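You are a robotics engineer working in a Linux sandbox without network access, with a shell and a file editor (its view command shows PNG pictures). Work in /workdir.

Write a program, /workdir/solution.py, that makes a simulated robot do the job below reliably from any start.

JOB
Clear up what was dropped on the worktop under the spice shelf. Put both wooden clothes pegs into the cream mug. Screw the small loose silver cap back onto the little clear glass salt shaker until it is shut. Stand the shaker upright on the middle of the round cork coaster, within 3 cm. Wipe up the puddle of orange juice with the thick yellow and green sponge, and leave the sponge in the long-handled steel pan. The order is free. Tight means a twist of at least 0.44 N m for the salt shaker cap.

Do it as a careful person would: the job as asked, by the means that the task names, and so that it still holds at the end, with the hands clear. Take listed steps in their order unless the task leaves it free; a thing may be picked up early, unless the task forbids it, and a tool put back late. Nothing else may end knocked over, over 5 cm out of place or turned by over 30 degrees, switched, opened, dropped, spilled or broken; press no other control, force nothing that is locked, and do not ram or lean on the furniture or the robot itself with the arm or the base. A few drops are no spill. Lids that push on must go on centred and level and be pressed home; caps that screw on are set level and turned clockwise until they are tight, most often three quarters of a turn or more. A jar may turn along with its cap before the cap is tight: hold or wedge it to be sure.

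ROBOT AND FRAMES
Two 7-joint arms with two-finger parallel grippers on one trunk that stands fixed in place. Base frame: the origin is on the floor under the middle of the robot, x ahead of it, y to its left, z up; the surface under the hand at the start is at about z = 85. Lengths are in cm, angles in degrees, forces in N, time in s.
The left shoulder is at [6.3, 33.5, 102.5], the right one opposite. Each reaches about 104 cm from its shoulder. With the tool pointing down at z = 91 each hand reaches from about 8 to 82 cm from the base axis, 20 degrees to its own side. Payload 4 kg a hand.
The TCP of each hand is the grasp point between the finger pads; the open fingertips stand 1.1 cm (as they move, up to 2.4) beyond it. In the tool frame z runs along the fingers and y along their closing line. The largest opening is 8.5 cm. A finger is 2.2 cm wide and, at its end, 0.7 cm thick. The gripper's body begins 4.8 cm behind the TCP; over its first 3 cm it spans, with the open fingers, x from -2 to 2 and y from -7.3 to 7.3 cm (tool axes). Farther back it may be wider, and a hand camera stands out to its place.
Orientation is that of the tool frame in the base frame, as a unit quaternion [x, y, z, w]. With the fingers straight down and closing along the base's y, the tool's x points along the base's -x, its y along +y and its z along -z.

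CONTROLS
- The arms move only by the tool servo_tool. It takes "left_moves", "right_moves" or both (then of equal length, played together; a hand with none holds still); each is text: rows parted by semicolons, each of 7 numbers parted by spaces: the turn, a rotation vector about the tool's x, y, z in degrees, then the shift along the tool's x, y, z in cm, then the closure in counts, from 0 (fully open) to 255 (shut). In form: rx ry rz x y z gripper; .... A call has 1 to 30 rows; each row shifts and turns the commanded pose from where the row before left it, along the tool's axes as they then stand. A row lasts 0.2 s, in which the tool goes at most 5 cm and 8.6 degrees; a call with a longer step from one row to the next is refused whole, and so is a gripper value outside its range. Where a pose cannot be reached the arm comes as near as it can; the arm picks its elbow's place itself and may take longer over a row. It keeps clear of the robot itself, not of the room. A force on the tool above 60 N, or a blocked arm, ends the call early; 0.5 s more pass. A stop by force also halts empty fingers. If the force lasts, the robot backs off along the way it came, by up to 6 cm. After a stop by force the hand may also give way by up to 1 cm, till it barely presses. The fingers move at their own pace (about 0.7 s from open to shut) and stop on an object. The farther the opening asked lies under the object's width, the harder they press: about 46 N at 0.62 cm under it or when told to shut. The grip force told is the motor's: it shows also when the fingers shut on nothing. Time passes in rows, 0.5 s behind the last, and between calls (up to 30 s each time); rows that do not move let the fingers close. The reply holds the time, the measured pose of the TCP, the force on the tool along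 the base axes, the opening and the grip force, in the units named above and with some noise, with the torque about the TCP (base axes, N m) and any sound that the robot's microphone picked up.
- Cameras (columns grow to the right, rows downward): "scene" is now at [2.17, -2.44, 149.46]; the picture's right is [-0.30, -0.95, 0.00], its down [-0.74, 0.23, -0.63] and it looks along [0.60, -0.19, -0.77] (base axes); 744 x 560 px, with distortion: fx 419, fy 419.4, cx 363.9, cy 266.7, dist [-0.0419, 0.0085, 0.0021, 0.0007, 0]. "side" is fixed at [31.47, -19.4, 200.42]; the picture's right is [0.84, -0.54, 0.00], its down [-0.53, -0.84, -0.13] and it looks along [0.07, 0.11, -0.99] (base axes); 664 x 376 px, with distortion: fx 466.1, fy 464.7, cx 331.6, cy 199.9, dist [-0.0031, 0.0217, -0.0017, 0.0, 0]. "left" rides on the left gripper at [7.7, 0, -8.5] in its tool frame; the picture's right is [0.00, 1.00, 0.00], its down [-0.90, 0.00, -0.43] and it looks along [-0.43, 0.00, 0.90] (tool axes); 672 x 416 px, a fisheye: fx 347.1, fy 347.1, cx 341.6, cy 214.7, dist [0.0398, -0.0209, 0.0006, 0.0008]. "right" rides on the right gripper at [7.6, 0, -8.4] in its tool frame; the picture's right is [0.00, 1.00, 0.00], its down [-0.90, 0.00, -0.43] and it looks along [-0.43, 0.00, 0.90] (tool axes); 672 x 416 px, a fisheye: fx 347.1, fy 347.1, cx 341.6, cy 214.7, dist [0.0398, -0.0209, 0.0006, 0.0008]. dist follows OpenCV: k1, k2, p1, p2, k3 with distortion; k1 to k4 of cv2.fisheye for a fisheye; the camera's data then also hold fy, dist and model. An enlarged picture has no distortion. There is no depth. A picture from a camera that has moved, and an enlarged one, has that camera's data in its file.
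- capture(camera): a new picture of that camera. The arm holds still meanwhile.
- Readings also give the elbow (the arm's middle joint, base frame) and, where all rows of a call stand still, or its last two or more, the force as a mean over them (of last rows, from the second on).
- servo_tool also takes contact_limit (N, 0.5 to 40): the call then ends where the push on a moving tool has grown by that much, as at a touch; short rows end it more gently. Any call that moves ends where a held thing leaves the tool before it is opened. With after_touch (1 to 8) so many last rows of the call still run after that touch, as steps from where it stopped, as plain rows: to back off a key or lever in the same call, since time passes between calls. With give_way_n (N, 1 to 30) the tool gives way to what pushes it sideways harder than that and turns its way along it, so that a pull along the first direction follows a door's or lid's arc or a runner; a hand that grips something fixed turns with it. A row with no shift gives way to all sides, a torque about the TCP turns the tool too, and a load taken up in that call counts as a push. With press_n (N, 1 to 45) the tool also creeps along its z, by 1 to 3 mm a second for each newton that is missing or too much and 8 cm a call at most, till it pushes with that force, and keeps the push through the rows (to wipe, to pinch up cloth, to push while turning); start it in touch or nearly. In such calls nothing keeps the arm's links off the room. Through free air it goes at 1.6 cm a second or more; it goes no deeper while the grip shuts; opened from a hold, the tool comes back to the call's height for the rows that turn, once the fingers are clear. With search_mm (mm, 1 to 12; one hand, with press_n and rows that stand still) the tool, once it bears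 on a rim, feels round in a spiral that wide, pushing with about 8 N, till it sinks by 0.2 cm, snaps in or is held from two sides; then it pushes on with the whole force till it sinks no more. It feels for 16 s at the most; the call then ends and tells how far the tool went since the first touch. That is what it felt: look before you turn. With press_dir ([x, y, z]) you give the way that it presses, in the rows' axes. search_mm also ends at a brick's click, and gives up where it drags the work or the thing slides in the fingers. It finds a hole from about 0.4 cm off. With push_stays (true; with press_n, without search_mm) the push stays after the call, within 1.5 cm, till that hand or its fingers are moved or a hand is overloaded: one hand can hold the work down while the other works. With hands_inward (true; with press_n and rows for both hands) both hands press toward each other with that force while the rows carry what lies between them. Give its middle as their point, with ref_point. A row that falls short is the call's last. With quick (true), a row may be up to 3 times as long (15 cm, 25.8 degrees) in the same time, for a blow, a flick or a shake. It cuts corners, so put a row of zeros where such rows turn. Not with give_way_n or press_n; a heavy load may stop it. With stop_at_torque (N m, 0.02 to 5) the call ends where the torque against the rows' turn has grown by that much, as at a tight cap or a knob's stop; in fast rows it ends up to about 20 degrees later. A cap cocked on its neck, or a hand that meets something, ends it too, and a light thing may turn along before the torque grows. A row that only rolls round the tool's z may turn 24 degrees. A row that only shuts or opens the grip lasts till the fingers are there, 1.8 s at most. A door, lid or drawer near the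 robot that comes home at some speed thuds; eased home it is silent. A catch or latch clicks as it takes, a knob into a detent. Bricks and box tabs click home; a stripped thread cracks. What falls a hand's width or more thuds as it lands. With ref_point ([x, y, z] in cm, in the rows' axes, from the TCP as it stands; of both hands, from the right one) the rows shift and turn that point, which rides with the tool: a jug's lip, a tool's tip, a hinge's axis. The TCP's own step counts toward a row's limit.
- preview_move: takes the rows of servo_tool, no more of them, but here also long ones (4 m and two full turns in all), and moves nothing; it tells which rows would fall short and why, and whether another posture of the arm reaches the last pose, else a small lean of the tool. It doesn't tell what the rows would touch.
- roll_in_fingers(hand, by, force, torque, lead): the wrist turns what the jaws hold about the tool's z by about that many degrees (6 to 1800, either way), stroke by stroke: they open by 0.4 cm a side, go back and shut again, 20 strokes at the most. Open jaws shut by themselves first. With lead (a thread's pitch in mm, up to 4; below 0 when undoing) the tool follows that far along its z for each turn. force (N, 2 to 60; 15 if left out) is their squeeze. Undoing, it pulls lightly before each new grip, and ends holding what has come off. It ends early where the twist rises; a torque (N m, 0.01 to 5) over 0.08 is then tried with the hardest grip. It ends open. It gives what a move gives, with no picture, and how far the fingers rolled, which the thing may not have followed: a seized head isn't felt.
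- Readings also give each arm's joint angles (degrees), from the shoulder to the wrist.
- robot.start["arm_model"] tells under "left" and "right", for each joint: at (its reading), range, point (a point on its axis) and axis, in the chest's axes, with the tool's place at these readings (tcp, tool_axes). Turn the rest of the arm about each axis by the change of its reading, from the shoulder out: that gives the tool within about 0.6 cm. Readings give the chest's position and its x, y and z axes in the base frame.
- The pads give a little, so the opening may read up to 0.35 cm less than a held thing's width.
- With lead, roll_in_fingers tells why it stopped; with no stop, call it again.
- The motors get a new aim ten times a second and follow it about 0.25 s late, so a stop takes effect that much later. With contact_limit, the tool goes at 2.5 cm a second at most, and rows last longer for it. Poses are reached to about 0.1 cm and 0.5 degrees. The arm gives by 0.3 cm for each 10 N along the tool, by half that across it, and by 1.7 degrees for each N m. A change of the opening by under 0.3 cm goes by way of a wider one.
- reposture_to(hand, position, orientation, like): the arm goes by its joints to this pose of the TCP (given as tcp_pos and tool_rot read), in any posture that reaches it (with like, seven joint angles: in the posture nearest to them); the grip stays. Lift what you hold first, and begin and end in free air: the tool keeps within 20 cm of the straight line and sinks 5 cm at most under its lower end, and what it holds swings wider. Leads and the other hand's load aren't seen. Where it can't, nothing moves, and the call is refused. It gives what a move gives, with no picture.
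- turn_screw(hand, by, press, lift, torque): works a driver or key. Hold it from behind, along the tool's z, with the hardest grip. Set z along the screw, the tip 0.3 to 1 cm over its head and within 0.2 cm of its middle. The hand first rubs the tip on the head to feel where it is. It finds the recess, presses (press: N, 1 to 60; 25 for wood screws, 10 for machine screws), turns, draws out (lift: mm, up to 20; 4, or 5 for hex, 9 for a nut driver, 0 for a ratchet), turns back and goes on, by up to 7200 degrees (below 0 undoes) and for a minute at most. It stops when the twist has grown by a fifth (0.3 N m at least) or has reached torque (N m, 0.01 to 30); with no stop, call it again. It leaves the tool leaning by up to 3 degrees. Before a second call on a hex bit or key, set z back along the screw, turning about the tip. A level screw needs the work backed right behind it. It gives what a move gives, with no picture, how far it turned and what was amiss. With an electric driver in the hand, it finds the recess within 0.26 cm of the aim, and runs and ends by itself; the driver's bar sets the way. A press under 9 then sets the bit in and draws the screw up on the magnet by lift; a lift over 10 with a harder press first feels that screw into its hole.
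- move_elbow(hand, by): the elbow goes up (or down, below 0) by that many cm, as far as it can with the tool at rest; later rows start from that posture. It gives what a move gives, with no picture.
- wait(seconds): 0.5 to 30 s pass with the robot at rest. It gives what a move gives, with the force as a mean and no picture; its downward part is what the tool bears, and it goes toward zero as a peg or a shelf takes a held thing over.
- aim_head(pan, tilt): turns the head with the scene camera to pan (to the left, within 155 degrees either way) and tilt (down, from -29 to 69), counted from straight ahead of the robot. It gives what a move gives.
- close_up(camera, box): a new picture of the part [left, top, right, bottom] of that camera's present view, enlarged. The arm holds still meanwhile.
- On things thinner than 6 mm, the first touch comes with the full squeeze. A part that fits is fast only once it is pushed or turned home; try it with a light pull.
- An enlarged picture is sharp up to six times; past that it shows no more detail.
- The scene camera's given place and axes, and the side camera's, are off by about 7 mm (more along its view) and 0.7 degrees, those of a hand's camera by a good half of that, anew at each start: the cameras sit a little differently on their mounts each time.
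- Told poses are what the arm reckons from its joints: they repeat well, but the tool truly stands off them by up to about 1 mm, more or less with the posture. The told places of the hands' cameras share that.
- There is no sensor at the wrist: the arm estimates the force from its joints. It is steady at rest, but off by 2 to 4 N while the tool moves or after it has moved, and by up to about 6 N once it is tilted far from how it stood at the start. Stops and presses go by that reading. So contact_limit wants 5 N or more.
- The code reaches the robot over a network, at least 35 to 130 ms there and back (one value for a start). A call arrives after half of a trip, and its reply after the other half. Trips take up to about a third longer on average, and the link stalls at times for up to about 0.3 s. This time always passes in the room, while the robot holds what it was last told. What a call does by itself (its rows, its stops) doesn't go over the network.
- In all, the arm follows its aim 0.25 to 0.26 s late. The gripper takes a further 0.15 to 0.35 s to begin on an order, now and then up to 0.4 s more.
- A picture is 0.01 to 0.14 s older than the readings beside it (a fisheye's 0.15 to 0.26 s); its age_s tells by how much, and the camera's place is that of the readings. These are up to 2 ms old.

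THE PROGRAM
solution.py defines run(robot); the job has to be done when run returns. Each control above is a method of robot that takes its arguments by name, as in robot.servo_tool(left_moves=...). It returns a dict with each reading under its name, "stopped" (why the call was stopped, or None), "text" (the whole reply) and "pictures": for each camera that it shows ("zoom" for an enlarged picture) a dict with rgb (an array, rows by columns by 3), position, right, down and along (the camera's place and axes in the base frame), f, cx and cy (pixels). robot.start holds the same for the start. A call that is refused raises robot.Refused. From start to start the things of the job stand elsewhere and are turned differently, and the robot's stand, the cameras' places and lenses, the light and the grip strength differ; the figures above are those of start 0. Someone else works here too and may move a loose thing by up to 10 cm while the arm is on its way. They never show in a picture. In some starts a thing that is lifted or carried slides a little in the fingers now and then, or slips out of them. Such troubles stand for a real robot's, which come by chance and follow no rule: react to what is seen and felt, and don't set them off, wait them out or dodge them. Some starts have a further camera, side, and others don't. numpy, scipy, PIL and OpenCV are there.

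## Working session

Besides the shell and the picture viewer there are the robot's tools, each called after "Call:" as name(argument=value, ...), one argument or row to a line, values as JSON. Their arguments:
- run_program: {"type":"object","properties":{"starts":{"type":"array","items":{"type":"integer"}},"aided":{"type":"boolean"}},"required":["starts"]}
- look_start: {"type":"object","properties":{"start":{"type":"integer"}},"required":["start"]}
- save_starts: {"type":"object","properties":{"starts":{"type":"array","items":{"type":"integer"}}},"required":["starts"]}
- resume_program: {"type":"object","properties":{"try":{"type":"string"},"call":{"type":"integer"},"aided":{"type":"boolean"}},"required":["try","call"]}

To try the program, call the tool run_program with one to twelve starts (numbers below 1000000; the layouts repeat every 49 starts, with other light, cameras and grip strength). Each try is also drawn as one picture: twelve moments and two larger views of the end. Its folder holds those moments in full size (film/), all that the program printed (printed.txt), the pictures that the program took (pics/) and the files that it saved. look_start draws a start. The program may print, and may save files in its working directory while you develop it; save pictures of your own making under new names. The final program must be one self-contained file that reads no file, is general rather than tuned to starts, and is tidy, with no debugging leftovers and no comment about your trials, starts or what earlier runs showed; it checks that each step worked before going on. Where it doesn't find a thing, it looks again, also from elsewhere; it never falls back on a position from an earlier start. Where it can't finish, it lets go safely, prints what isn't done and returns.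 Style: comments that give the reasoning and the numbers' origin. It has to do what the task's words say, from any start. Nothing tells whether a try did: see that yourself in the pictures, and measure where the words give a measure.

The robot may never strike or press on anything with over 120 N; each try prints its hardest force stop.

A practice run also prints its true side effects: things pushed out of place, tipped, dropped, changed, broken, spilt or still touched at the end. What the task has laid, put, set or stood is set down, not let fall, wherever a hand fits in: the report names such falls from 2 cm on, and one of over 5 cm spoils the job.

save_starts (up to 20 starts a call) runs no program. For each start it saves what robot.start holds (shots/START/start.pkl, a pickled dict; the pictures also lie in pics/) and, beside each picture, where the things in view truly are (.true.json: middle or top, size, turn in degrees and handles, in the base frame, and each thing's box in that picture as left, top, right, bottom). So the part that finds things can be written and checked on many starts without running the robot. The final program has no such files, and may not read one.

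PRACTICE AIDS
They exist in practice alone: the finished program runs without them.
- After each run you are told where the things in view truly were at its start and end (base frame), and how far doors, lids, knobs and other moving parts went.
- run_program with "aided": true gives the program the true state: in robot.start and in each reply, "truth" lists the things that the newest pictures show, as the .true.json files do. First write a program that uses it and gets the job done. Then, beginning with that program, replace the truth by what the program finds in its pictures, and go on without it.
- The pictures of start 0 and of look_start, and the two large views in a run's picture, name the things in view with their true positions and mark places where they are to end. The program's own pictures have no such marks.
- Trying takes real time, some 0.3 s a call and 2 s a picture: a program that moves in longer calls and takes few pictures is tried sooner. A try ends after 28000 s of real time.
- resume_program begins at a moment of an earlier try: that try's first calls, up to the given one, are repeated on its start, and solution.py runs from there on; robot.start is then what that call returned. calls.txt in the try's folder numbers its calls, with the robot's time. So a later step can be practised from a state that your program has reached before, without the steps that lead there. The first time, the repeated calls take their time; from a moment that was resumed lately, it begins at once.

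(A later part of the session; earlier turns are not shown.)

```bash
cd /workdir && cat src/30_view.py src/40_room.py src/45_calibrate.py
```

```text
# ---------------------------------------------------------------------------
# Pictures and maps
# ---------------------------------------------------------------------------

class Grid:
    """A map of a level patch: rows run along x, columns along y."""

    def __init__(self, x, y, step):
        self.step = step
        self.x, self.y = np.arange(x[0], x[1], step), np.arange(y[0], y[1], step)
        self.xy = np.stack(np.meshgrid(self.x, self.y, indexing="ij"), -1)

    @classmethod
    def around(cls, xy, reach, step):
        return cls((xy[0] - reach, xy[0] + reach), (xy[1] - reach, xy[1] + reach), step)

    def at_height(self, z):
        return np.dstack([self.xy, np.full(self.xy.shape[:2], z)]).astype(np.float32)

    def place(self, cell):
        return np.array([self.x[0], self.y[0]]) + self.step * np.asarray(cell)

    def cell(self, xy):
        return (np.asarray(xy) - [self.x[0], self.y[0]]) / self.step


class View:
    """A picture with its camera's place and the part that the robot leaves free."""

    def __init__(self, camera, picture, robot_spheres):
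        self.camera = camera
        self.rgb = np.asarray(picture["rgb"], np.float32)
        self.model, self.dist = picture.get("model"), picture.get("dist")
        self.focal = np.array([picture["f"], picture.get("fy", picture["f"])])
        self.centre = np.array([picture["cx"], picture["cy"]])
        self.told_position = np.array(picture["position"], float)
        axes = np.array([picture["right"], picture["down"], picture["along"]], float).T
        self.told_axes = Rotation.from_matrix(axes).as_matrix()
        self.mount(np.zeros(6))
        self.free = self.clear_of(robot_spheres)
        self.tone = None

    def mount(self, error):
        """Corrects the camera's place by a shift and a turn in its own axes."""
        self.position = self.told_position + self.told_axes @ error[:3]
        self.axes = self.told_axes @ rotation(error[3:])

    def project(self, points):
        local = (np.asarray(points) - self.position) @ self.axes
        flat = local[..., :2] / np.maximum(local[..., 2:], 1e-3)
        square = (flat ** 2).sum(-1, keepdims=True)
        if self.model == "fisheye":
            radius = np.sqrt(square) + 1e-9
            angle = np.arctan(radius)
            flat = flat * angle * np.polyval(np.r_[self.dist[::-1], 1], angle ** 2) / radius
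        elif self.model:
            k1, k2, p1, p2, k3 = self.dist
            square = np.minimum(square, 4)  # the polynomial folds back far outside the picture
            flat = (flat * np.polyval([k3, k2, k1, 1], square) + square * [p2, p1]
                    + 2 * flat * (flat @ [p2, p1])[..., None])
        return flat * self.focal + self.centre

    def rays(self, pixels):
        flat = ((np.asarray(pixels, float) - self.centre) / self.focal).reshape(-1, 1, 2)
        if self.model:
            lens = cv2.fisheye if self.model == "fisheye" else cv2
            flat = lens.undistortPoints(flat, np.eye(3), np.array(self.dist, float))
        rays = np.c_[flat.reshape(-1, 2), np.ones(len(flat))] @ self.axes.T
        return rays / np.linalg.norm(rays, axis=1, keepdims=True)

    def clear_of(self, spheres):
        """Mask of the pixels whose rays miss all the spheres."""
        height, width = self.rgb.shape[:2]
        coarse = np.stack(np.meshgrid(np.arange(2, width, 4), np.arange(2, height, 4)), -1)
        offsets = spheres[:, :3] - self.position
        ranges = np.linalg.norm(offsets, axis=1)
        outside = ranges > spheres[:, 3] + 0.3
        cones = np.sqrt(ranges[outside] ** 2 - spheres[outside, 3] ** 2)
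        hidden = (self.rays(coarse) @ offsets[outside].T > cones).any(1).reshape(coarse.shape[:2])
        hidden = cv2.dilate(hidden.astype(np.uint8), np.ones((3, 3), np.uint8))
        free = 1 - cv2.resize(hidden, (width, height), interpolation=cv2.INTER_NEAREST)
        free[:3], free[-3:], free[:, :3], free[:, -3:] = 0, 0, 0, 0
        return free

    def sample(self, points, image=None):
        """The picture's values at a 2-D array of points, and where they count."""
        pixels = self.project(points).astype(np.float32)
        values = cv2.remap(self.rgb if image is None else image, pixels, None, cv2.INTER_LINEAR,
                           borderMode=cv2.BORDER_REPLICATE)
        return values, cv2.remap(self.free, pixels, None, cv2.INTER_NEAREST) > 0

    def balance(self, grid, reference=None):
        """Takes out exposure and colour cast: the logarithms of the colours are
        counted from those of the marble.  Sets the picture's tone, which is
        (red over green, green over blue, brightness)."""
        logs = np.log(self.rgb + 4)
        tone = np.dstack([logs[..., 0] - logs[..., 1], logs[..., 1] - logs[..., 2], logs.mean(2)])
        values, seen = self.sample(grid.at_height(TABLE), tone)
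        if reference is not None:
            values, seen = values - reference, seen & np.isfinite(reference[..., 0])
        self.tone = tone - np.median(values[seen] if seen.any() else tone.reshape(-1, 3), axis=0)

    def sharpness(self, points):
        """Pixels to a centimetre at these points."""
        return self.focal[0] / np.linalg.norm(np.asarray(points) - self.position, axis=-1)


def blur(image, sigma):
    return cv2.GaussianBlur(np.asarray(image, np.float32), (0, 0), sigma)


def ramp(value, low, high):
    """0 up to low, 1 from high on (or the other way round, if high is the smaller)."""
    return np.clip((value - low) / (high - low), 0, 1)


def consensus(views, grid, z):
    """The median tone that the views show at a height, or NaN where none sees it.
    What truly lies at this height stays sharp, while all else is smeared out."""
    points, tones = grid.at_height(z), []
    for view in views:
        tone, seen = view.sample(points, view.tone)
        tones.append(np.where(seen[..., None], tone, np.nan))
    return middle(tones)


def middle(maps):
    """The median over a list of maps, passing over NaN; faster than numpy's own."""
    ranked = np.sort(np.array(maps, np.float32), axis=0)
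    count = np.isfinite(ranked).sum(0)[None]
    return (np.take_along_axis(ranked, np.maximum(count - 1, 0) // 2, 0)[0]
            + np.take_along_axis(ranked, count // 2, 0)[0]) / 2


def edge_field(views, grid, z):
    """The edges that the views agree on at a height: their strength, up to 1, times
    the cosine and sine of twice their normal's angle, so that the sign of the
    contrast doesn't matter.  NaN where no view sees."""
    points, total, count = grid.at_height(z), 0, 0
    for view in views:
        light, seen = view.sample(points, view.tone[..., 2])
        gx, gy = np.gradient(blur(light, max(0.7, 0.07 / grid.step)), grid.step)
        total += np.dstack([gx * gx - gy * gy, 2 * gx * gy]) * (seen / (gx * gx + gy * gy + 0.25))[..., None]
        count += seen
    return np.where(count[..., None] > 0, total / np.maximum(count, min(len(views), 3))[..., None], np.nan)


def average(field, kernel):
    """A map's mean under a kernel at every place, over the cells that were seen;
    NaN where those are less than 40 % of it."""
    seen = np.isfinite(field)
    kernel = kernel.astype(np.float32)
    total = cv2.filter2D(np.where(seen, field, 0).astype(np.float32), -1, kernel, borderType=cv2.BORDER_CONSTANT)
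    cover = cv2.filter2D(seen.astype(np.float32), -1, np.abs(kernel), borderType=cv2.BORDER_CONSTANT)
    return np.where(cover > 0.4 * np.abs(kernel).sum(), total / np.maximum(cover, 1e-6), np.nan)


def kernel_points(reach, step):
    ticks = step * np.arange(-int(reach / step), int(reach / step) + 1)
    return np.stack(np.meshgrid(ticks, ticks, ticks[:1] * 0, indexing="ij"), -1)[:, :, 0]


# ---------------------------------------------------------------------------
# The room
# ---------------------------------------------------------------------------

@dataclass
class Room:
    """Where the wall behind the worktop (x) and the one on its right (y) stand."""
    back: float
    side: float

    @property
    def front(self):
        return self.back - 63  # the worktop's depth

    @classmethod
    def measure(cls, views):
        """The worktop is darker than the walls, so each wall's foot is the
        line along which the pictures most steadily get brighter outwards."""
        grid = Grid((10, 110), (-80, 30), 0.25)
        maps = [view.sample(grid.at_height(TABLE)) for view in views]

        def border(axis, outwards, span, along):
            across, other = (grid.x, grid.y) if axis == 0 else (grid.y, grid.x)
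            keep = (other > along[0]) & (other < along[1])
            votes, weight = np.zeros(len(across)), np.full(len(across), 0.2 * keep.sum())
            for rgb, seen in maps:
                light = np.moveaxis(np.log(rgb.mean(2) + 8), axis, 0)[:, keep]
                light = ndimage.uniform_filter(light, (5, 9))
                seen = ndimage.minimum_filter1d(np.moveaxis(seen, axis, 0)[:, keep], 13, axis=0)
                step = outwards * (np.roll(light, -3, 0) - np.roll(light, 3, 0))
                votes += (np.tanh(step / 0.4) * seen).sum(1)
                weight += seen.sum(1)
            score = np.where((across > span[0]) & (across < span[1]), votes / weight, -1)
            return float(across[np.argmax(score)])

        back = border(0, 1, (72, 107), (-45, 25))
        return cls(back, border(1, -1, (-77, -42), (back - 60, back - 3)))

    def solids(self):
        """The fixtures, measured in pictures from the two walls: a shelf 25 cm
        deep, 46.5 cm over the worktop, with jars on it and brackets under it,
        and the tap, 110 to 121 cm from the side wall.  The robot's trunk is
        kept clear too, since rows would fall short near it."""
        return [block("wall", (-150, 200), (self.side - 50, self.side), (0, 300)),
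                block("back wall", (self.back, self.back + 50), (-200, 200), (0, 300)),
                block("worktop", (self.front, self.back + 50), (-200, 200), (0, TABLE)),
                block("shelf", (self.back - 25, self.back), (-200, 200), (TABLE + 46.5, 200)),
                block("brackets", (self.back - 9, self.back), (-200, 200), (TABLE + 35, 200)),
                block("tap", (self.back - 27, self.back), (self.side + 108, self.side + 123), (0, TABLE + 31)),
                Solid("trunk", np.zeros(2), 165, radius=10)]

    def grid(self, step):
        """The worktop from the side wall to the sink, which begins 88 cm from it."""
        return Grid((self.front - 1, self.back), (self.side, self.side + 90), step)


# ---------------------------------------------------------------------------
# Finding how the cameras sit on their mounts
# ---------------------------------------------------------------------------

def marble_pattern(view, grid):
    """The worktop's veins as a view shows them, without light and shade."""
    rgb, seen = view.sample(grid.at_height(TABLE))
    light = np.log(rgb.mean(2) + 10)
    return blur(light, 0.12 / grid.step) - blur(light, 0.8 / grid.step), seen


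def plane_drift(view, xy):
    """How a worktop point seems to move (2 x 6) with each part of a mount error."""
    ray = np.r_[xy, TABLE] - view.position
    moves = np.vstack([view.axes.T, np.radians(np.cross(view.axes.T, ray))])
    return (moves[:, :2] - np.outer(moves[:, 2], ray[:2] / ray[2])).T


def tie_points(views, grid, reach):
    """Patches of marble found again in two views: (first, second, place, offset)."""
    maps = [marble_pattern(view, grid) for view in views]
    half, search = int(3.0 / grid.step), int(reach / grid.step)
    edge, ties = half + search, []
    for i, j in itertools.product(*(range(edge, size - edge, 2 * half) for size in grid.xy.shape[:2])):
        wide, narrow = np.s_[i - edge:i + edge, j - edge:j + edge], np.s_[i - half:i + half, j - half:j + half]
        showing = [k for k, (_, seen) in enumerate(maps) if seen[narrow].all()]
        showing.sort(key=lambda k: np.linalg.norm(views[k].position[:2] - grid.xy[i, j]))
        for first, second in ((a, b) for a in showing[:2] for b in showing if a != b):
            match = cv2.matchTemplate(maps[second][0][wide], maps[first][0][narrow], cv2.TM_CCOEFF_NORMED)
            cell, best = peak(match)
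            if best > 0.7 and np.abs(cell - search).max() < search - 1:
                ties.append((first, second, grid.xy[i, j], (cell - search) * grid.step))
    return ties


def peak(score):
    """The highest cell of a map, to a fraction of a cell, and its value."""
    cell = np.array(np.unravel_index(np.argmax(score), score.shape))
    fine = cell.astype(float)
    for axis, unit in enumerate(np.eye(2, dtype=int)):
        if 0 < cell[axis] < score.shape[axis] - 1:
            before, top, after = (score[tuple(cell + k * unit)] for k in (-1, 0, 1))
            if np.isfinite(before + after) and before + after < 2 * top:
                fine[axis] += (before - after) / (2 * (before - 2 * top + after))
    return fine, float(score[tuple(cell)])


def calibrate(views, room):
    """Finds each camera's mount error (cm and degrees, in its own axes) from the
    marble, which all views must show at the same places, and corrects the views.
    Each view may differ a little more, as the told poses are off by about 1 mm."""
    cameras = sorted({view.camera for view in views})
    spread = np.r_[np.concatenate([np.full(6, 0.7 if name == "scene" else 0.4) for name in cameras]),
                   np.full(6 * len(views), 0.05)]
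    slots = [np.r_[6 * cameras.index(view.camera) + np.arange(6), 6 * (len(cameras) + k) + np.arange(6)]
             for k, view in enumerate(views)]
    errors = np.zeros(len(spread))
    for step, reach in ((0.2, 3.6), (0.125, 0.75)):
        ties = tie_points(views, room.grid(step), reach)
        design, offsets = np.zeros((len(ties), 2, len(spread))), np.array([tie[3] for tie in ties]).reshape(-1, 2)
        for row, (first, second, xy, _) in zip(design, ties):
            row[:, slots[first]] += np.tile(plane_drift(views[first], xy), 2)
            row[:, slots[second]] -= np.tile(plane_drift(views[second], xy), 2)
        change = np.zeros(len(spread))
        # Patches on things that stand on the worktop don't fit, and lose their weight.
        for tolerance in reach * np.geomspace(1, 0.04, 8):
            misfit = np.linalg.norm(design @ change - offsets, axis=1)
            weight = (1 / (1 + (misfit / tolerance) ** 2) / 0.1)[:, None]
            rows = (design * weight[..., None]).reshape(-1, len(spread))
            change = np.linalg.solve(rows.T @ rows + np.diag(spread ** -2.0),
                                     rows.T @ (offsets * weight).ravel() - errors / spread ** 2)
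        errors += change
        for view, slot in zip(views, slots):
            view.mount(errors[slot[:6]] + errors[slot[6:]])
    return {name: errors[6 * k:6 * k + 6] for k, name in enumerate(cameras)}
```

```bash
cd /workdir && cat src/50_motion.py
```

```text
# ---------------------------------------------------------------------------
# Planning and carrying out moves
# ---------------------------------------------------------------------------

class Trouble(Exception):
    """A step did not go as planned; the job looks again and retries it."""


NO_LOAD = np.zeros((0, 4))
PAD_SPHERES = 16  # the first spheres of hand_spheres() are the finger pads


@dataclass
class Leg:
    """A straight move, with one end pose for each option that is weighed."""
    poses: np.ndarray
    opening: float
    load: np.ndarray = None  # spheres of what the hand holds, in the tool's frame
    touching: tuple = ()     # solids that the pads and the load may meet
    margin: float = 0.25


@dataclass
class Plan:
    hand: str
    option: int
    route: np.ndarray   # waypoints up to the first leg's end
    poses: np.ndarray   # each leg's end
    joints: np.ndarray  # the posture after the last leg
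    cost: float


class Motion:
    """Plays moves through in a model of the arm before the robot makes them,
    since servo_tool does not keep the arm off the room."""

    TRAVEL_MARGIN = 1.0  # least clearance on the way; the lagging arm cuts corners
    COMFORT = 2.5        # more clearance than the margin plus this is worth nothing

    def __init__(self, robot):
        self.robot = robot
        self.reading = dict(robot.start)
        self.arms = {hand: Arm(robot.start["arm_model"][hand], robot.start["chest position"],
                               robot.start["chest axes"]) for hand in HANDS}
        self.counts = {hand: counts_for(self.opening(hand)) for hand in HANDS}
        self.load = {hand: NO_LOAD for hand in HANDS}
        self.solids = lambda: []
        self.random = np.random.default_rng(0)

    # -- readings ----------------------------------------------------------

    def call(self, control, **arguments):
        try:
            reply = getattr(self.robot, control)(**arguments)
        except self.robot.Refused as refusal:
            raise Trouble(f"{control} was refused: {refusal}") from None
        self.reading.update(reply)
        return reply

    def joints(self, hand):
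        return np.array(self.reading[hand + "_joint angles"], float)

    def opening(self, hand):
        return self.reading[hand + "_opening"]

    def tool(self, hand):
        return (np.array(self.reading[hand + "_tcp_pos"], float),
                Rotation.from_quat(self.reading[hand + "_tool_rot"]).as_matrix())

    def pose(self, hand):
        return self.unwound(hand, pose_of(*self.tool(hand)), self.joints(hand)[6])

    def unwound(self, hand, poses, last_joint=0.0):
        """The last joint reads about the yaw less the arm's own heading, which
        tells how many whole turns belong in the yaw."""
        arm, poses = self.arms[hand], np.array(poses, float)
        wrist = poses[..., :3] - 31 * axes_of(poses)[..., 2] - arm.shoulder
        expected = np.degrees(np.arctan2(wrist[..., 1], wrist[..., 0])) + arm.axes[0, 2] * last_joint
        poses[..., 5] = expected + wrap(poses[..., 5] - expected)
        return poses

    def body(self, hand):
        """The spheres (x, y, z, radius) of an arm as it stands."""
        centres, radii = self.arms[hand].spheres(self.joints(hand)[None], hand_spheres(self.opening(hand)))
        return np.c_[centres[0], radii]

    # -- planning ----------------------------------------------------------

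    def clearance(self, hand, centres, radii, leg, apart=True):
        """Least gap for each set of spheres: pads, rest of the hand, load, links."""
        centres, radii = centres.astype(np.float32), radii.astype(np.float32)
        first_load = len(hand_spheres(0))
        meant_to_touch = np.zeros(len(radii), bool)
        meant_to_touch[:PAD_SPHERES] = True
        meant_to_touch[first_load:first_load + len(self.shape(leg)) - first_load] = True
        gap = np.full(len(centres), 9.0, np.float32)
        lowest = (centres[..., 2] - radii).min(0)
        for solid in self.solids():
            near = lowest < solid.top + 4
            if solid.name in leg.touching:
                near &= ~meant_to_touch
            if near.any():
                distance = (solid.distance(centres[:, near]) - radii[near]).min(1)
                # The worktop's height is known far better than any other face.
                gap = np.minimum(gap, distance * 3 if solid.name == "worktop" else distance)
        if apart:
            other = self.body(other_hand(hand)).astype(np.float32)
            other = other[other[:, 3] > 0.8]
            big = radii > 0.8
            squares = ((centres[:, big] ** 2).sum(-1)[..., None] + (other[:, :3] ** 2).sum(1)
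                       - 2 * centres[:, big] @ other[:, :3].T)
            distance = (np.sqrt(np.maximum(squares, 0)) - other[:, 3]).min(2) - radii[big]
            gap = np.minimum(gap, distance.min(1) - 1.0)
        return gap

    @staticmethod
    def shape(leg):
        return np.vstack([hand_spheres(leg.opening), NO_LOAD if leg.load is None else leg.load])

    def crowding(self, spare):
        """The cost of a clearance beyond the margin; none at all rules a move out."""
        return np.where(spare < 0, np.inf, 4 * np.maximum(0, 1 - spare / self.COMFORT) ** 2)

    def hand_costs(self, hand, legs):
        """A quick first weighing of the options, by the hand alone and its reach."""
        cost = 0
        for leg in legs:
            spheres, axes = self.shape(leg), axes_of(leg.poses)
            centres = leg.poses[:, None, :3] + spheres[:, :3] @ axes.transpose(0, 2, 1)
            spare = self.clearance(hand, centres, spheres[:, 3], leg, "arm" not in leg.touching) - leg.margin
            # Upper arm and forearm together span 73.5 cm, folded up 24.
            span = np.linalg.norm(leg.poses[:, :3] - 31 * axes[..., 2] - self.arms[hand].shoulder, axis=1)
            cost = np.maximum(cost, self.crowding(spare) + np.where((span > 72.5) | (span < 26), np.inf, 0))
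        return cost

    def play(self, hand, joints, start, leg, fine):
        """Follows a leg from the start poses: the postures at its end, the least
        clearance, and the least room that the joints had."""
        arm, spheres = self.arms[hand], self.shape(leg)
        count = int(np.ceil(steps_between(start, leg.poses, 1.0 if fine else 3.0, 7.0).max()))
        poses = start + np.linspace(0, 1, max(count, 1) + 1)[1:, None, None] * (leg.poses - start)
        trail = [joints]
        for pose, tool in zip(poses, axes_of(poses)):
            trail.append(arm.follow(trail[-1], tool, pose[:, :3]))
        trail = np.array(trail)
        visited = trail[1:].reshape(-1, 7)
        gap = self.clearance(hand, *arm.spheres(visited, spheres), leg, "arm" not in leg.touching)
        # A start close to a limit is no fault as long as the move leads away from it.
        slack = arm.slack(trail[1:]) + np.maximum(0, 6 - arm.slack(joints))
        # Near a singular posture the joints whirl, and the model no longer holds.
        whirl = np.abs(np.diff(trail, axis=0)).max(2) > 25
        lost = np.linalg.norm(arm.forward(trail[-1])[3] - leg.poses[:, :3], axis=1) > 0.3
        return trail[-1], gap.reshape(len(poses), -1).min(0), np.where(whirl | lost, -1, slack).min(0)

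    def routes(self, hand, start, goal, scatter):
        """Pairs of waypoints between two poses: up, across and down at several
        heights, with and without drawing back from under the shelf; or random."""
        def lifted(pose, height, back):
            inward = self.arms[hand].shoulder[:2] - pose[:2]
            inward *= back * np.clip(np.linalg.norm(inward) - 35, 0, 16) / np.linalg.norm(inward)
            return shifted(pose, *inward, max(0, height - pose[2]))

        if not scatter:
            return [(lifted(start, height, first), lifted(goal, height, second))
                    for height in (0, 100, 108) for first in (0, 1) for second in (0, 1)]
        pairs = []
        for _ in range(24):
            ends = [lifted(pose, self.random.uniform(92, 114), self.random.uniform(0, 1)) for pose in (start, goal)]
            for end in ends:
                end += self.random.normal(0, 1, 6) * [4, 6, 1, 15, 15, 20] * self.random.integers(2)
            pairs.append(tuple(ends))
        return pairs

    def plan(self, hand, legs, costs=0.0, after=None):
        """The best of the options, or None.  The first leg is reached by a route
        from where the arm stands, or from the end of an earlier plan."""
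        start, joints = (self.pose(hand), self.joints(hand)) if after is None else (after.poses[-1], after.joints)
        turns = self.unwound(hand, legs[0].poses) - legs[0].poses
        legs = [replace(leg, poses=leg.poses + turns) for leg in legs]
        legs[0] = replace(legs[0], margin=max(legs[0].margin, self.TRAVEL_MARGIN))
        costs = costs + np.zeros(len(turns))
        first_guess = costs + self.hand_costs(hand, legs) + steps_between(start, legs[0].poses, 60, 150)
        order = [i for i in np.argsort(first_guess) if np.isfinite(first_guess[i])]
        batches = [(order[i:i + 10], False) for i in range(0, min(len(order), 40), 10)]
        batches += [(order[i:20:4], True) for i in range(min(len(order), 4))]
        for options, scatter in batches:
            tries = [(i, pair) for i in options for pair in self.routes(hand, start, legs[0].poses[i], scatter)]
            plan = self.best_of(hand, start, joints, legs, costs, tries)
            if plan:
                return plan
        return None

    def best_of(self, hand, start, joints, legs, costs, tries):
        options, vias = np.array([i for i, _ in tries]), np.array([pair for _, pair in tries])
        stages = [replace(legs[0], poses=vias[:, 0]), replace(legs[0], poses=vias[:, 1])]
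        stages += [replace(leg, poses=leg.poses[options]) for leg in legs]
        # The arm may begin closer to something than the margin; it must then not come closer still.
        at_start = self.clearance(hand, *self.arms[hand].spheres(joints[None], self.shape(legs[0])), legs[0],
                                  "arm" not in legs[0].touching)[0]
        alive, cost = np.arange(len(tries)), costs[options]
        poses, joints = np.tile(start, (len(tries), 1)), np.tile(joints, (len(tries), 1))
        for k, stage in enumerate(stages):
            stage = replace(stage, poses=stage.poses[alive])
            joints, gap, slack = self.play(hand, joints, poses, stage, fine=k > 2)
            margin = min(stage.margin, at_start - 0.1) if k < 2 else stage.margin
            cost = (cost + 0.5 * self.crowding(gap - margin) + steps_between(poses, stage.poses, 60, 150)
                    + np.where(slack < 4, np.inf, np.maximum(0, 1 - slack / 25) ** 2))
            keep = np.isfinite(cost)
            if not keep.any():
                return None
            alive, cost, joints, poses = alive[keep], cost[keep], joints[keep], stage.poses[keep]
        best = np.argmin(cost)
        ends = np.array([stage.poses[alive[best]] for stage in stages])
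        return Plan(hand, options[alive[best]], ends[:3], ends[2:], joints[best], cost[best])

    # -- moving ------------------------------------------------------------

    def follow(self, hand, waypoints, speed=3.5, **limits):
        """Goes straight from waypoint to waypoint, at so many cm a row, with a row
        of rest at each.  Returns why the robot stopped early, if it did."""
        poses = [self.pose(hand)]
        for goal in np.atleast_2d(waypoints):
            start, count = poses[-1], int(np.ceil(steps_between(poses[-1], goal, speed, 7.0)))
            while count:
                line = np.linspace(start, goal, count + 1)
                axes = axes_of(line)
                if np.linalg.norm(rotation_vector(axes[:-1].transpose(0, 2, 1) @ axes[1:]), axis=1).max() < 7.5:
                    poses += list(line[1:]) + [goal]
                    break
                count += 1
        for first in range(1, len(poses), 30):
            part = np.array(poses[first:first + 30])
            position, axes = self.tool(hand)
            rows = []
            for next_position, next_axes in zip(part[:, :3], axes_of(part)):
                rows.append(np.r_[rotation_vector(axes.T @ next_axes), (next_position - position) @ axes])
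                position, axes = next_position, next_axes
            stopped = self.servo(hand, rows, **limits)
            if stopped:
                return stopped
            if "press_n" not in limits and steps_between(self.pose(hand), part[-1], 0.8, 2.5) > 1:
                return "the arm fell short"
        return None

    def servo(self, hand, rows, **limits):
        text = "; ".join(" ".join(f"{value:.4f}" for value in row) + f" {self.counts[hand]}" for row in rows)
        return self.call("servo_tool", **{hand + "_moves": text}, **limits)["stopped"]

    def go(self, hand, waypoints, speed=3.5, **limits):
        stopped = self.follow(hand, waypoints, speed, **limits)
        if stopped:
            raise Trouble(f"the {hand} hand was stopped: {stopped}")

    def set_fingers(self, hand, opening):
        self.counts[hand] = counts_for(opening)
        self.servo(hand, [np.zeros(6)])
        return self.opening(hand)

    def travel(self, hand, poses, costs=0.0):
        """Goes to the best of some poses in free air.  False if none can be reached."""
        plan = self.plan(hand, [Leg(np.atleast_2d(poses), self.opening(hand), self.load[hand])], costs)
        if plan:
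            self.go(hand, plan.route)
        return plan is not None

    def straighten(self, hand):
        """Rows let the upper arm twist bit by bit, until the elbow hangs out
        sideways.  High in free air the joints can be set right on the spot:
        elbow up, and the wrist in the middle of its range."""
        arm, pose, joints = self.arms[hand], self.pose(hand), self.joints(hand)
        if abs(joints[2]) < 25 or pose[2] < 105 or len(self.load[hand]):
            return
        pose[5] = bearing(pose[:2] - arm.shoulder[:2])
        like, leg = arm.elbow_up(pose), Leg(pose[None], self.opening(hand))
        way = np.linspace(joints, like, 30)
        if self.clearance(hand, *arm.spheres(way, self.shape(leg)), leg).min() > self.TRAVEL_MARGIN:
            self.call("reposture_to", hand=hand, position=pose[:3].tolist(), like=like.tolist(),
                      orientation=Rotation.from_matrix(axes_of(pose)).as_quat().tolist())


def other_hand(hand):
    return HANDS[1 - HANDS.index(hand)]
```

```bash
cd /workdir && cat src/60_things.py src/65_glass.py
```

```text
# ---------------------------------------------------------------------------
# The things and how they are recognised
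#
# Sizes and colours were measured in calibrated pictures of the things.
# ---------------------------------------------------------------------------

def shape(name, height, half=(0.0, 0.0), radius=0.0, wall=0.0):
    return Solid(name, np.zeros(2), TABLE + height, half, radius, wall=wall)


SHAPES = {solid.name: solid for solid in (
    shape("carton", 20.6, (3.05, 4.5)), shape("bottle", 27.3, radius=4.0),
    shape("pad", 0.9, (7.5, 5.0)), shape("coaster", 0.6, radius=5.0),
    shape("sponge", 3.2, (4.1, 2.6), 0.4), shape("peg", 1.0, (3.6, 0.68)),
    shape("mug", 9.5, radius=3.95, wall=0.45), shape("pan", 7.2, radius=7.3, wall=0.7),
    shape("cap", 1.3, radius=1.8), shape("shaker", 7.8, radius=2.1))}


def colour(name, tone):
    """How well a tone fits a material, from 0 to 1.  All of the marble's colours,
    from slate to beige, lie on the line red = yellow / 2; wood and metal lie
    on the red side of it, by a tint of 0.09 and 0.05."""
    red, yellow, light = np.moveaxis(tone, -1, 0)
    tint = red - yellow / 2
    if name in ("sponge", "carton"):
        return ramp(red, -0.15, -0.3)
    if name == "bottle":
        return ramp(yellow, 0.22, 0.34) * ramp(red, -0.1, 0.0)
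    if name == "pad":
        return ramp(tint, 0.1, 0.2) * ramp(yellow, 0.35, 0.25)
    if name == "coaster":
        return ramp(red, 0.14, 0.22) * ramp(red, 0.44, 0.37) * ramp(yellow, 0.1, 0.2)
    if name == "juice":
        return ramp(red, 0.3, 0.38) * ramp(yellow, 0.3, 0.4)
    if name == "peg":
        return ramp(tint, 0.015, 0.085) * ramp(yellow, 0.0, 0.12)
    if name == "mug":
        return ramp(yellow, 0.0, 0.08) * ramp(red, 0.24, 0.18) * ramp(red, -0.05, 0.02)
    return ramp(tint, 0.01, 0.04) * ramp(yellow, 0.09, 0.02)  # bare metal


def outline_score(solid, field, step, yaw, band, from_front=False):
    """How much more of a colour lies within a solid's outline than in a band round
    it.  A tall thing hides what is behind it, so only the band in front counts."""
    points = kernel_points(np.hypot(*solid.half) + solid.radius + band + step, step)
    outside = replace(solid, yaw=yaw, wall=0.0, bottom=-99.0).distance(points)
    inside = ramp(outside, step / 2, -step / 2)
    around = (1 - inside) * ramp(outside, band + step / 2, band - step / 2)
    if from_front:
        inside, around = inside * (points[..., 0] < -1), around * (points[..., 0] < -1)
    return average(field, inside) - average(field, around)


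def ring_score(edges, step, radius, width):
    """How well the edges run along a circle: about 0.7 for a true rim."""
    points = kernel_points(radius + 2 * width + step, step)
    angle = np.arctan2(points[..., 1], points[..., 0])
    ring = np.exp(-0.5 * ((np.linalg.norm(points, axis=-1) - radius) / max(width, step / 2)) ** 2)
    return np.pi / 2 * (average(edges[..., 0], ring * np.cos(2 * angle))
                        + average(edges[..., 1], ring * np.sin(2 * angle))) * 4 / np.pi ** 2


def disc_mean(field, step, radius):
    return average(field, np.linalg.norm(kernel_points(radius + step, step), axis=-1) <= radius)


# Rims: (height over the worktop, radius, width) of the band of edges they show.
RIMS = {"mug": (9.45, 3.7, 0.18), "pan": (7.0, 7.05, 0.2), "cap": (1.3, 1.58, 0.07)}
TALL = ("carton", "bottle")  # found by their feet


def search(name, views, grid, yaws=None, known=(), height=0.0):
    """The best place for a thing within a grid, as (score, solid); scores run up
    to about 1.  Known things are no candidates.  The thing may be raised by a height."""
    solid, best = SHAPES[name], (-1.0, None)
    if name in RIMS:
        level, radius, width = RIMS[name]
        tone = consensus(views, grid, TABLE + level + height)
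        rim = ring_score(edge_field(views, grid, TABLE + level + height), grid.step, radius, width)
        scores = [(0.0, rim * (0.6 + 0.8 * disc_mean(colour(name, tone), grid.step, radius)))]
        if name == "cap":  # it mirrors the ceiling, which makes it brighter than the marble
            shine = outline_score(replace(solid, radius=radius), tone[..., 2], grid.step, 0, 0.6)
            scores = [(0.0, scores[0][1] * (0.4 + 0.6 * ramp(shine, 0, 0.6)))]
    else:
        level = TABLE + 0.7 if name in TALL else solid.top - 0.2 + height
        field = colour(name, consensus(views, grid, level))
        if name == "bottle":  # its foot is the colour of juice; its yellow label is not
            field *= ramp(disc_mean(ramp(consensus(views, grid, TABLE + 9)[..., 1], 0.45, 0.75), grid.step, 7), 0.02, 0.1)
        for other in known:
            field[other.distance(grid.at_height(TABLE)) < 0.3] = 0
        if yaws is None:
            yaws = [0] if name in TALL or not solid.half[0] else range(0, 180, 10)
        scores = ((yaw, outline_score(solid, field, grid.step, yaw, 0.6 if name == "peg" else 1.2,
                                      name in TALL)) for yaw in yaws)
    for yaw, score in scores:
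        cell, value = peak(np.nan_to_num(score, nan=-1.0))
        if value > best[0]:
            best = value, replace(solid, xy=grid.place(cell), yaw=float(yaw), top=solid.top + height)
    return best


def refine(solid, views, reach=1.0, known=(), height=0.0):
    """Searches again, finely, within a reach of where a thing is taken to be."""
    size = np.hypot(*solid.half) + solid.radius
    grid = Grid.around(solid.xy, size + reach + 1.3, 0.06 if size < 4 else 0.1)
    turns = solid.half[0] and solid.name not in TALL
    return search(solid.name, views, grid, solid.yaw + np.arange(-12, 13, 2) if turns else None, known, height)


# ---------------------------------------------------------------------------
# Seeing the glass shaker
#
# Clear glass is all but invisible in plain pictures.  Enlarged to 25 pixels a
# centimetre or more, though, the marble's veins are soft while the glass still
# has hair-thin edges, and those are matched with the outline it should have.
# ---------------------------------------------------------------------------

# The shaker's outer radius at heights over its foot, fitted to those edges.
SHAKER_PROFILE = np.array([(0.25, 2.08), (0.9, 2.06), (1.6, 2.0), (2.5, 1.94), (3.5, 1.9), (4.5, 1.86),
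                           (5.2, 1.8), (5.8, 1.68), (6.4, 1.53), (7.0, 1.49), (7.8, 1.47)])
UP = np.array([0.0, 0.0, 1.0])


def fine_edges(view):
    """Like edge_field, but in the picture itself, for its finest detail only, and
    measured against the grain and the veins round about."""
    light = np.sqrt(view.rgb.mean(2) + 5)
    down, right = np.gradient(blur(light, 0.6) - blur(light, 1.5))
    energy = blur(right * right + down * down, 1.3)
    grain = np.exp(blur(np.log(energy + 1e-9), 15))
    edges = blur(np.dstack([right * right - down * down, 2 * right * down]), 1.3) / (energy + 2.5 * grain)[..., None]
    return np.where(view.free[..., None] > 0, edges, np.nan).astype(np.float32)


def outline_votes(view, edges, centres, axis, radius, taper=0.0, angle=None, side=1):
    """How well the picture's edges follow a body of revolution at one of its rings:
    where the line of sight grazes it on one side, or at an angle from its near point."""
    sight = view.position - centres
    along = sight @ axis
    inward = sight - along[..., None] * axis
    distance = np.linalg.norm(inward, axis=-1, keepdims=True) + 1e-6
    inward /= distance
    across = np.cross(axis, inward)
    if angle is None:
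        cos = np.clip((radius - taper * along[..., None]) / distance, -0.95, 0.95)
        sin = side * np.sqrt(1 - cos ** 2)
    else:
        cos, sin = heading(angle)
    normal = cos * inward + sin * across
    tangent = axis - taper * normal if angle is None else cos * across - sin * inward
    pixels = view.project(centres + radius * normal)
    run = (view.project(centres + radius * normal + 0.1 * tangent) - pixels) @ [1, 1j]
    run = (run / (np.abs(run) + 1e-9)) ** 2
    column, row = np.clip(np.rint(pixels), 0, np.array(edges.shape[1::-1]) - 1).astype(int).T
    found = edges[row, column]  # the picture's border is NaN
    return -found[..., 0] * run.real - found[..., 1] * run.imag


def shaker_parts(view, edges, feet, axis, stride):
    """Mean votes (4, n) for the shaker's two sides, foot and lip; NaN for a hidden part."""
    heights = np.arange(1.0, 7.1, 0.33)
    radii = np.interp(heights, *SHAKER_PROFILE.T)
    tapers = np.minimum(-np.gradient(radii, heights), 0.15)
    parts = [[dict(height=h, radius=r, taper=t, side=side) for h, r, t in zip(heights, radii, tapers)]
             for side in (1, -1)]
    parts.append([dict(height=0.25, radius=2.08, angle=angle) for angle in range(-75, 76, 15)])
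    parts.append([dict(height=7.8, radius=1.47, angle=angle) for angle in range(110, 251, 14)])
    means = []
    for probes in parts:
        votes = np.array([outline_votes(view, edges, feet + probe.pop("height") * axis, axis, **probe)
                          for probe in probes[stride // 2::stride]])
        seen = np.isfinite(votes).sum(0)
        means.append(np.where(seen > 0.4 * len(votes), np.nansum(votes, 0) / np.maximum(seen, 1), np.nan))
    return np.array(means)


def shaker_score(view, edges, feet, axis=UP, stride=1):
    """A geometric mean, so that a few strong edges of some other thing don't pass
    for the whole outline.  A hidden part counts as a poor one."""
    parts = np.nan_to_num(shaker_parts(view, edges, feet, axis, stride), nan=0.05)
    return np.exp(np.average(np.log(np.maximum(parts, -0.05) + 0.1), 0, (3, 3, 2, 2))) - 0.1
```

```bash
cd /workdir && cat tmp/lib.py tmp/collect.py tmp/t10.py tmp/t15.py
```

```text
import pickle,time,glob,json,sys,os
sys.path.insert(0,'/workdir/tmp')
for f in sorted(glob.glob('/workdir/src/[0-9]*.py')): exec(compile(open(f).read(),f,'exec'))
def start_views(i):
    s=pickle.load(open(f'/workdir/shots/{i}/start.pkl','rb'))
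    sp=[]
    for h in HANDS:
        A=Arm(s['arm_model'][h],s['chest position'],s['chest axes'])
        c,r=A.spheres(np.array([s[h+'_joint angles']]),hand_spheres(8.53)); sp.append(np.c_[c[0],r])
    sp=np.vstack(sp)
    return s,{k:View(k,p,sp) for k,p in s['pictures'].items()}
def show(img,gain=1.5): return np.clip(img*gain,0,255).astype(np.uint8)[::-1,::-1]
def save(f,img): cv2.imwrite(f,np.ascontiguousarray(img[...,::-1]) if img.ndim==3 else img)
def tile(ims,cols):
    ims=[np.dstack([i]*3) if i.ndim==2 else i for i in ims]
    h=max(i.shape[0] for i in ims); w=max(i.shape[1] for i in ims)
    ims=[np.pad(i,((0,h-i.shape[0]+2),(0,w-i.shape[1]+2),(0,0))) for i in ims]
    while len(ims)%cols: ims.append(np.zeros_like(ims[0]))
    return np.vstack([np.hstack(ims[k:k+cols]) for k in range(0,len(ims),cols)])
def load(run):
    D=pickle.load(open(f'/workdir/runs/{run}/data.pkl','rb'))
    for d in D: d['view']=View(d['cam'],d['pic'],d['spheres']+[0,0,0,0.4])
    return D
def true_things(D):
    T={}
    for d in D:
        for t in d['truth']:
            if 'centre' in t:
                L=T.setdefault(t['name'],[])
                if not any(np.linalg.norm(np.array(o['centre'])-t['centre'])<0.3 for o in L): L.append(t)
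    return T
def crop(v,P,half,size=200,gain=None):
    u=v.project(np.array(P,float)); w=half*v.sharpness(P); s=size/(2*w)
    M=np.array([[s,0,size/2-s*u[0]],[0,s,size/2-s*u[1]]])
    im=cv2.warpAffine(v.rgb,M,(size,size),flags=cv2.INTER_CUBIC)
    g=gain or 110/max(im.mean(),10)
    return np.clip(im*min(g,4),0,255).astype(np.uint8)
def visible(v,P):
    return v.sample(np.array(P,float)[None,None])[1][0,0]
def prepared(run):
    D=load(run); room=Room.measure([d['view'] for d in D[:3]])
    S=[d['view'] for d in D if d['tag'] in('survey','scenezoom','park') or (d['tag']=='start' and d['cam']!='scene')]
    m=calibrate(S,room)
    for d in D:
        if not any(d['view'] is v for v in S): d['view'].mount(m[d['cam']])
    return D,S,Room.measure(S),m
RUNS=sorted(os.path.basename(os.path.dirname(f)) for f in glob.glob('/workdir/runs/01[12]*/data.pkl'))
def cached(run):
    D=load(run); f=f'/workdir/runs/{run}/cal.pkl'
    if not os.path.exists(f):
        D,S,room,m=prepared(run); pickle.dump(([(d['view'].position,d['view'].axes) for d in D],room.back,room.side),open(f,'wb'))
    P,b,s=pickle.load(open(f,'rb'))
    for d,(p,a) in zip(D,P): d['view'].position,d['view'].axes=p,a
    return D,Room(b,s)
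def centres(T):
    o={}
    for n,k in(('cap','salt shaker cap'),('coaster','coaster'),('mug','mug'),('pan','milk pan'),('shaker','salt shaker'),('sponge','sponge')):
        t=T[k][0]; c=np.array(t['centre'][:2])
        if n=='mug': c=c-1.9*heading(t['yaw'])
        if n=='pan': c=c-7.3*heading(t['yaw'])
        o[n]=(c,t.get('yaw',0) if n!='sponge' else bearing(np.array(t['corners'][1])-t['corners'][0]))
    return o
np.set_printoptions(precision=2,suppress=True,linewidth=170)
def balanced(run):
    D,room=cached(run); S=[d['view'] for d in D if d['tag'] in('survey','scenezoom')]
    g=room.grid(0.5)
    for v in S: v.balance(g)
    ref=consensus(S,g,TABLE)
    for d in D: d['view'].balance(g,ref)
    return D,S,room
def opaque(S,room,pegs=True):
    g=room.grid(0.2); found=[]
    for n in('carton','bottle','pad','coaster','sponge','mug','pan','cap')+(('peg','peg') if pegs else ()):
        kn=[replace(f,half=(f.half[0]+10,f.half[1]+1),xy=f.xy+[10,0],wall=0) if f.name in('carton','bottle') else replace(f,wall=0) for f in found]
        if n=='peg': kn.append(Solid('j',np.array([room.back-22.3,room.side+54]),86,radius=4))
        sc,s=search(n,S,g,known=kn); sc2,s=refine(s,S,known=kn); found.append(s)
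    return found
def opaque_cached(run,S,room):
    f=f'/workdir/runs/{run}/opq.pkl'
    if not os.path.exists(f): pickle.dump([vars(s) for s in opaque(S,room)],open(f,'wb'))
    return [Solid(**d) for d in pickle.load(open(f,'rb'))]


import pickle, time
def run(robot):
    M=Motion(robot); data=[]; T={}
    def spheres():
        return np.vstack([M.body(h) for h in HANDS])
    def note(tr):
        seen={}
        for t in tr:
            if 'centre' in t: seen.setdefault(t['name'],{})[tuple(t['centre'])]=t
        for n,d in seen.items():
            if n in('clothes peg',):
                old=T.setdefault(n,[])
                for t in d.values():
                    k=[i for i,o in enumerate(old) if np.hypot(*(np.array(o['centre'])-t['centre'])[:2])<0.3]
                    if not k: old.append(t); M.reading['t'] and print('t',M.reading['t'],'peg at',t['centre'],M.reading['left_tcp_pos'],M.reading['right_tcp_pos'])
            else:
                t=list(d.values())[0]
                if n in T and np.hypot(*(np.array(T[n][0]['centre'])-t['centre'])[:2])>0.3 and n in('mug','sponge','coaster','milk pan','salt shaker','salt shaker cap'): print('MOVED',n,T[n][0]['centre'],t['centre'],'t',M.reading['t'],M.reading['left_tcp_pos'],M.reading['right_tcp_pos'])
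                T[n]=[t]
    def keep(tag,cam,pic,tr):
        data.append(dict(tag=tag,cam=cam,pic=pic,spheres=spheres(),truth=tr,reading={k:v for k,v in M.reading.items() if k not in('pictures','truth','text','arm_model')})); note(tr)
        return View(cam,pic,spheres())
    def shot(tag,cam):
        r=robot.capture(camera=cam); return keep(tag,cam,r['pictures'][cam],r['truth'])
    def zoom(tag,v,P,half):
        u=v.project(np.array(P,float)); w=half*v.sharpness(P); H,W=v.rgb.shape[:2]; h=w*H/W
        u=np.clip(u,[w,h],[W-w,H-h])
        r=robot.close_up(camera=v.camera,box=[int(u[0]-w),int(u[1]-h),int(u[0]+w),int(u[1]+h)]); return keep(tag,v.camera,r['pictures']['zoom'],r['truth'])
    t0=time.time()
    V=[keep('start',k,robot.start['pictures'][k],robot.start['truth']) for k in('scene','left','right')]
    room=Room.measure(V); print(room)
    M.solids=lambda: room.solids()+[block('things',(room.front,room.back),(-100,40),(0,95.5)),block('tall',(room.back-13,room.back),(-100,40),(0,113))]
    park={'left':make_pose([43,43],112,10),'right':make_pose([41,max(-36,room.side+18)],113,0)}
    def rep(w,h): 0 and print(w,h,'t',M.reading['t'],'real %.0f'%(time.time()-t0),np.round(M.pose(h)),M.reading[h+'_joint angles'])
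    try:
        for h in HANDS: M.straighten(h); rep('straight',h)
        for h in HANDS: M.travel(h,park[h]); M.straighten(h); rep('park',h)
        sv=shot('park','scene')
        for x in (10,27,46):
            for y in (22,62): zoom('scenezoom',sv,[room.front+x,room.side+y,87],26)
        for h,ys in(('right',(20,44)),('left',(78,56))):
            for j,y in enumerate(ys):
                for x,lean in ((17,0),(23,20),(30,40))[::1 if j==0 else -1]:
                    ok=M.travel(h,np.array([make_pose([room.front+x-b,room.side+y],108+b/2,0,lean) for b in (0,3,6,9,12)]),np.arange(5)*3)
                    if ok: shot('survey',h)
                    else: print('no survey',h,x,y)
            M.travel(h,park[h]); rep('park',h); M.straighten(h)
        P=lambda n,i=0:np.array(T[n][i]['centre'])
        zoom('scene shaker',sv,P('salt shaker'),12); zoom('scene cap',sv,P('salt shaker cap'),12)
        def solids(): return room.solids()+[block('tall',(room.back-13,room.back),(-100,40),(0,113)),Solid('mug',P('mug')[:2],94.5,radius=7),Solid('pan',P('milk pan')[:2],95,(8,0),8,T['milk pan'][0]['yaw']),Solid('sh',P('salt shaker')[:2],93,radius=2.5),block('low',(0,100),(-100,100),(0,88.5))]
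        M.solids=solids
        for h,names in(('right',[('salt shaker',0,99),('salt shaker cap',0,94),('sponge',0,96),('milk pan',0,103),('coaster',0,98)]),('left',[('clothes peg',0,94),('clothes peg',1,94),('mug',0,102)])):
            for n,i,z in names:
                c=P(n,i)
                if n=='milk pan': c=c-7.5*np.r_[heading(T[n][0]['yaw']),0]
                op=[(make_pose(c,z,yaw,lean),lean/20) for yaw in range(0,360,30) for lean in (0,15,30,45)]
                if M.travel(h,np.array([o[0] for o in op]),np.array([o[1] for o in op])):
                    v=shot('hover '+n,h); rep(n,h)
                    if 'salt' in n: zoom('hoverzoom '+n,v,c,8)
                else: print('cannot hover',n,c)
            M.travel(h,park[h]); rep('park',h)
        shot('end','scene')
    except Trouble as e: print('TROUBLE',e)
    pickle.dump(data,open('data.pkl','wb'))
    print('done',M.reading['t'],time.time()-t0)
from lib import *
for run in RUNS:
    D,S,room=balanced(run); T=true_things(D); C=centres(T); t=time.time()
    g=room.grid(0.2); found=[]; out=run[4:]+':'
    for n in('carton','bottle','pad','coaster','sponge','mug','pan','cap','peg','peg'):
        kn=[replace(f,half=(f.half[0]+10,f.half[1]+1),xy=f.xy+[10,0],wall=0) if f.name in('carton','bottle') else replace(f,wall=0) for f in found]
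        if n=='peg': kn.append(Solid('j',np.array([room.back-22.3,room.side+54]),86,radius=4))
        sc,s=search(n,S,g,known=kn); sc2,s=refine(s,S,known=kn); found.append(s)
        if n in C: e='%.2f'%np.linalg.norm(s.xy-C[n][0])+(' %d'%wrap(s.yaw-C[n][1],90) if n=='sponge' else '')
        elif n=='peg':
            p=min(T['clothes peg'],key=lambda p:np.linalg.norm(s.xy-p['centre'][:2])); e='%.2f %d'%(np.linalg.norm(s.xy-p['centre'][:2]),wrap(s.yaw-p['yaw'],180))
        else:
            k={'carton':'long life milk carton','bottle':'sunflower oil bottle','pad':'scouring pad'}[n]
            e=str(np.round(s.xy-T[k][0]['centre'][:2],1)) if k in T else '?'
        out+=' %s %.2f/%.2f e %s |'%(n,sc,sc2,e)
    sc,s=search('peg',S,g,known=kn+[found[-1]])
    print(out,'third peg %.2f'%sc,'%.0fs'%(time.time()-t))
from lib import *
for run in RUNS:
    D,room=cached(run); T=true_things(D); c=np.array(T['salt shaker'][0]['centre'][:2]); out=run[4:]
    for tag in('scene shaker','hoverzoom salt shaker','scene cap'):
        v=[d['view'] for d in D if d['tag']==tag][0]; e=fine_edges(v); t=time.time()
        g=Grid.around(c if 'sh' in tag else T['salt shaker cap'][0]['centre'],13,0.1); F=g.at_height(85).reshape(-1,3); d=np.linalg.norm(F[:,:2]-c,axis=1)
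        s0=shaker_score(v,e,F,stride=3); t=time.time()-t; sc=shaker_score(v,e,F); k=np.argmax(np.where(d<0.5,sc,-1))
        out+=' | %s %.2f e %.2f false %.2f'%(tag[:5],sc[k],d[k],sc[d>1].max())
        if 'sh' in tag: out+=' rank %d '%((s0>s0[k]).sum())+str(shaker_parts(v,e,F[k:k+1],UP,1)[:,0])
    print(out,'%.1fs'%t)
```

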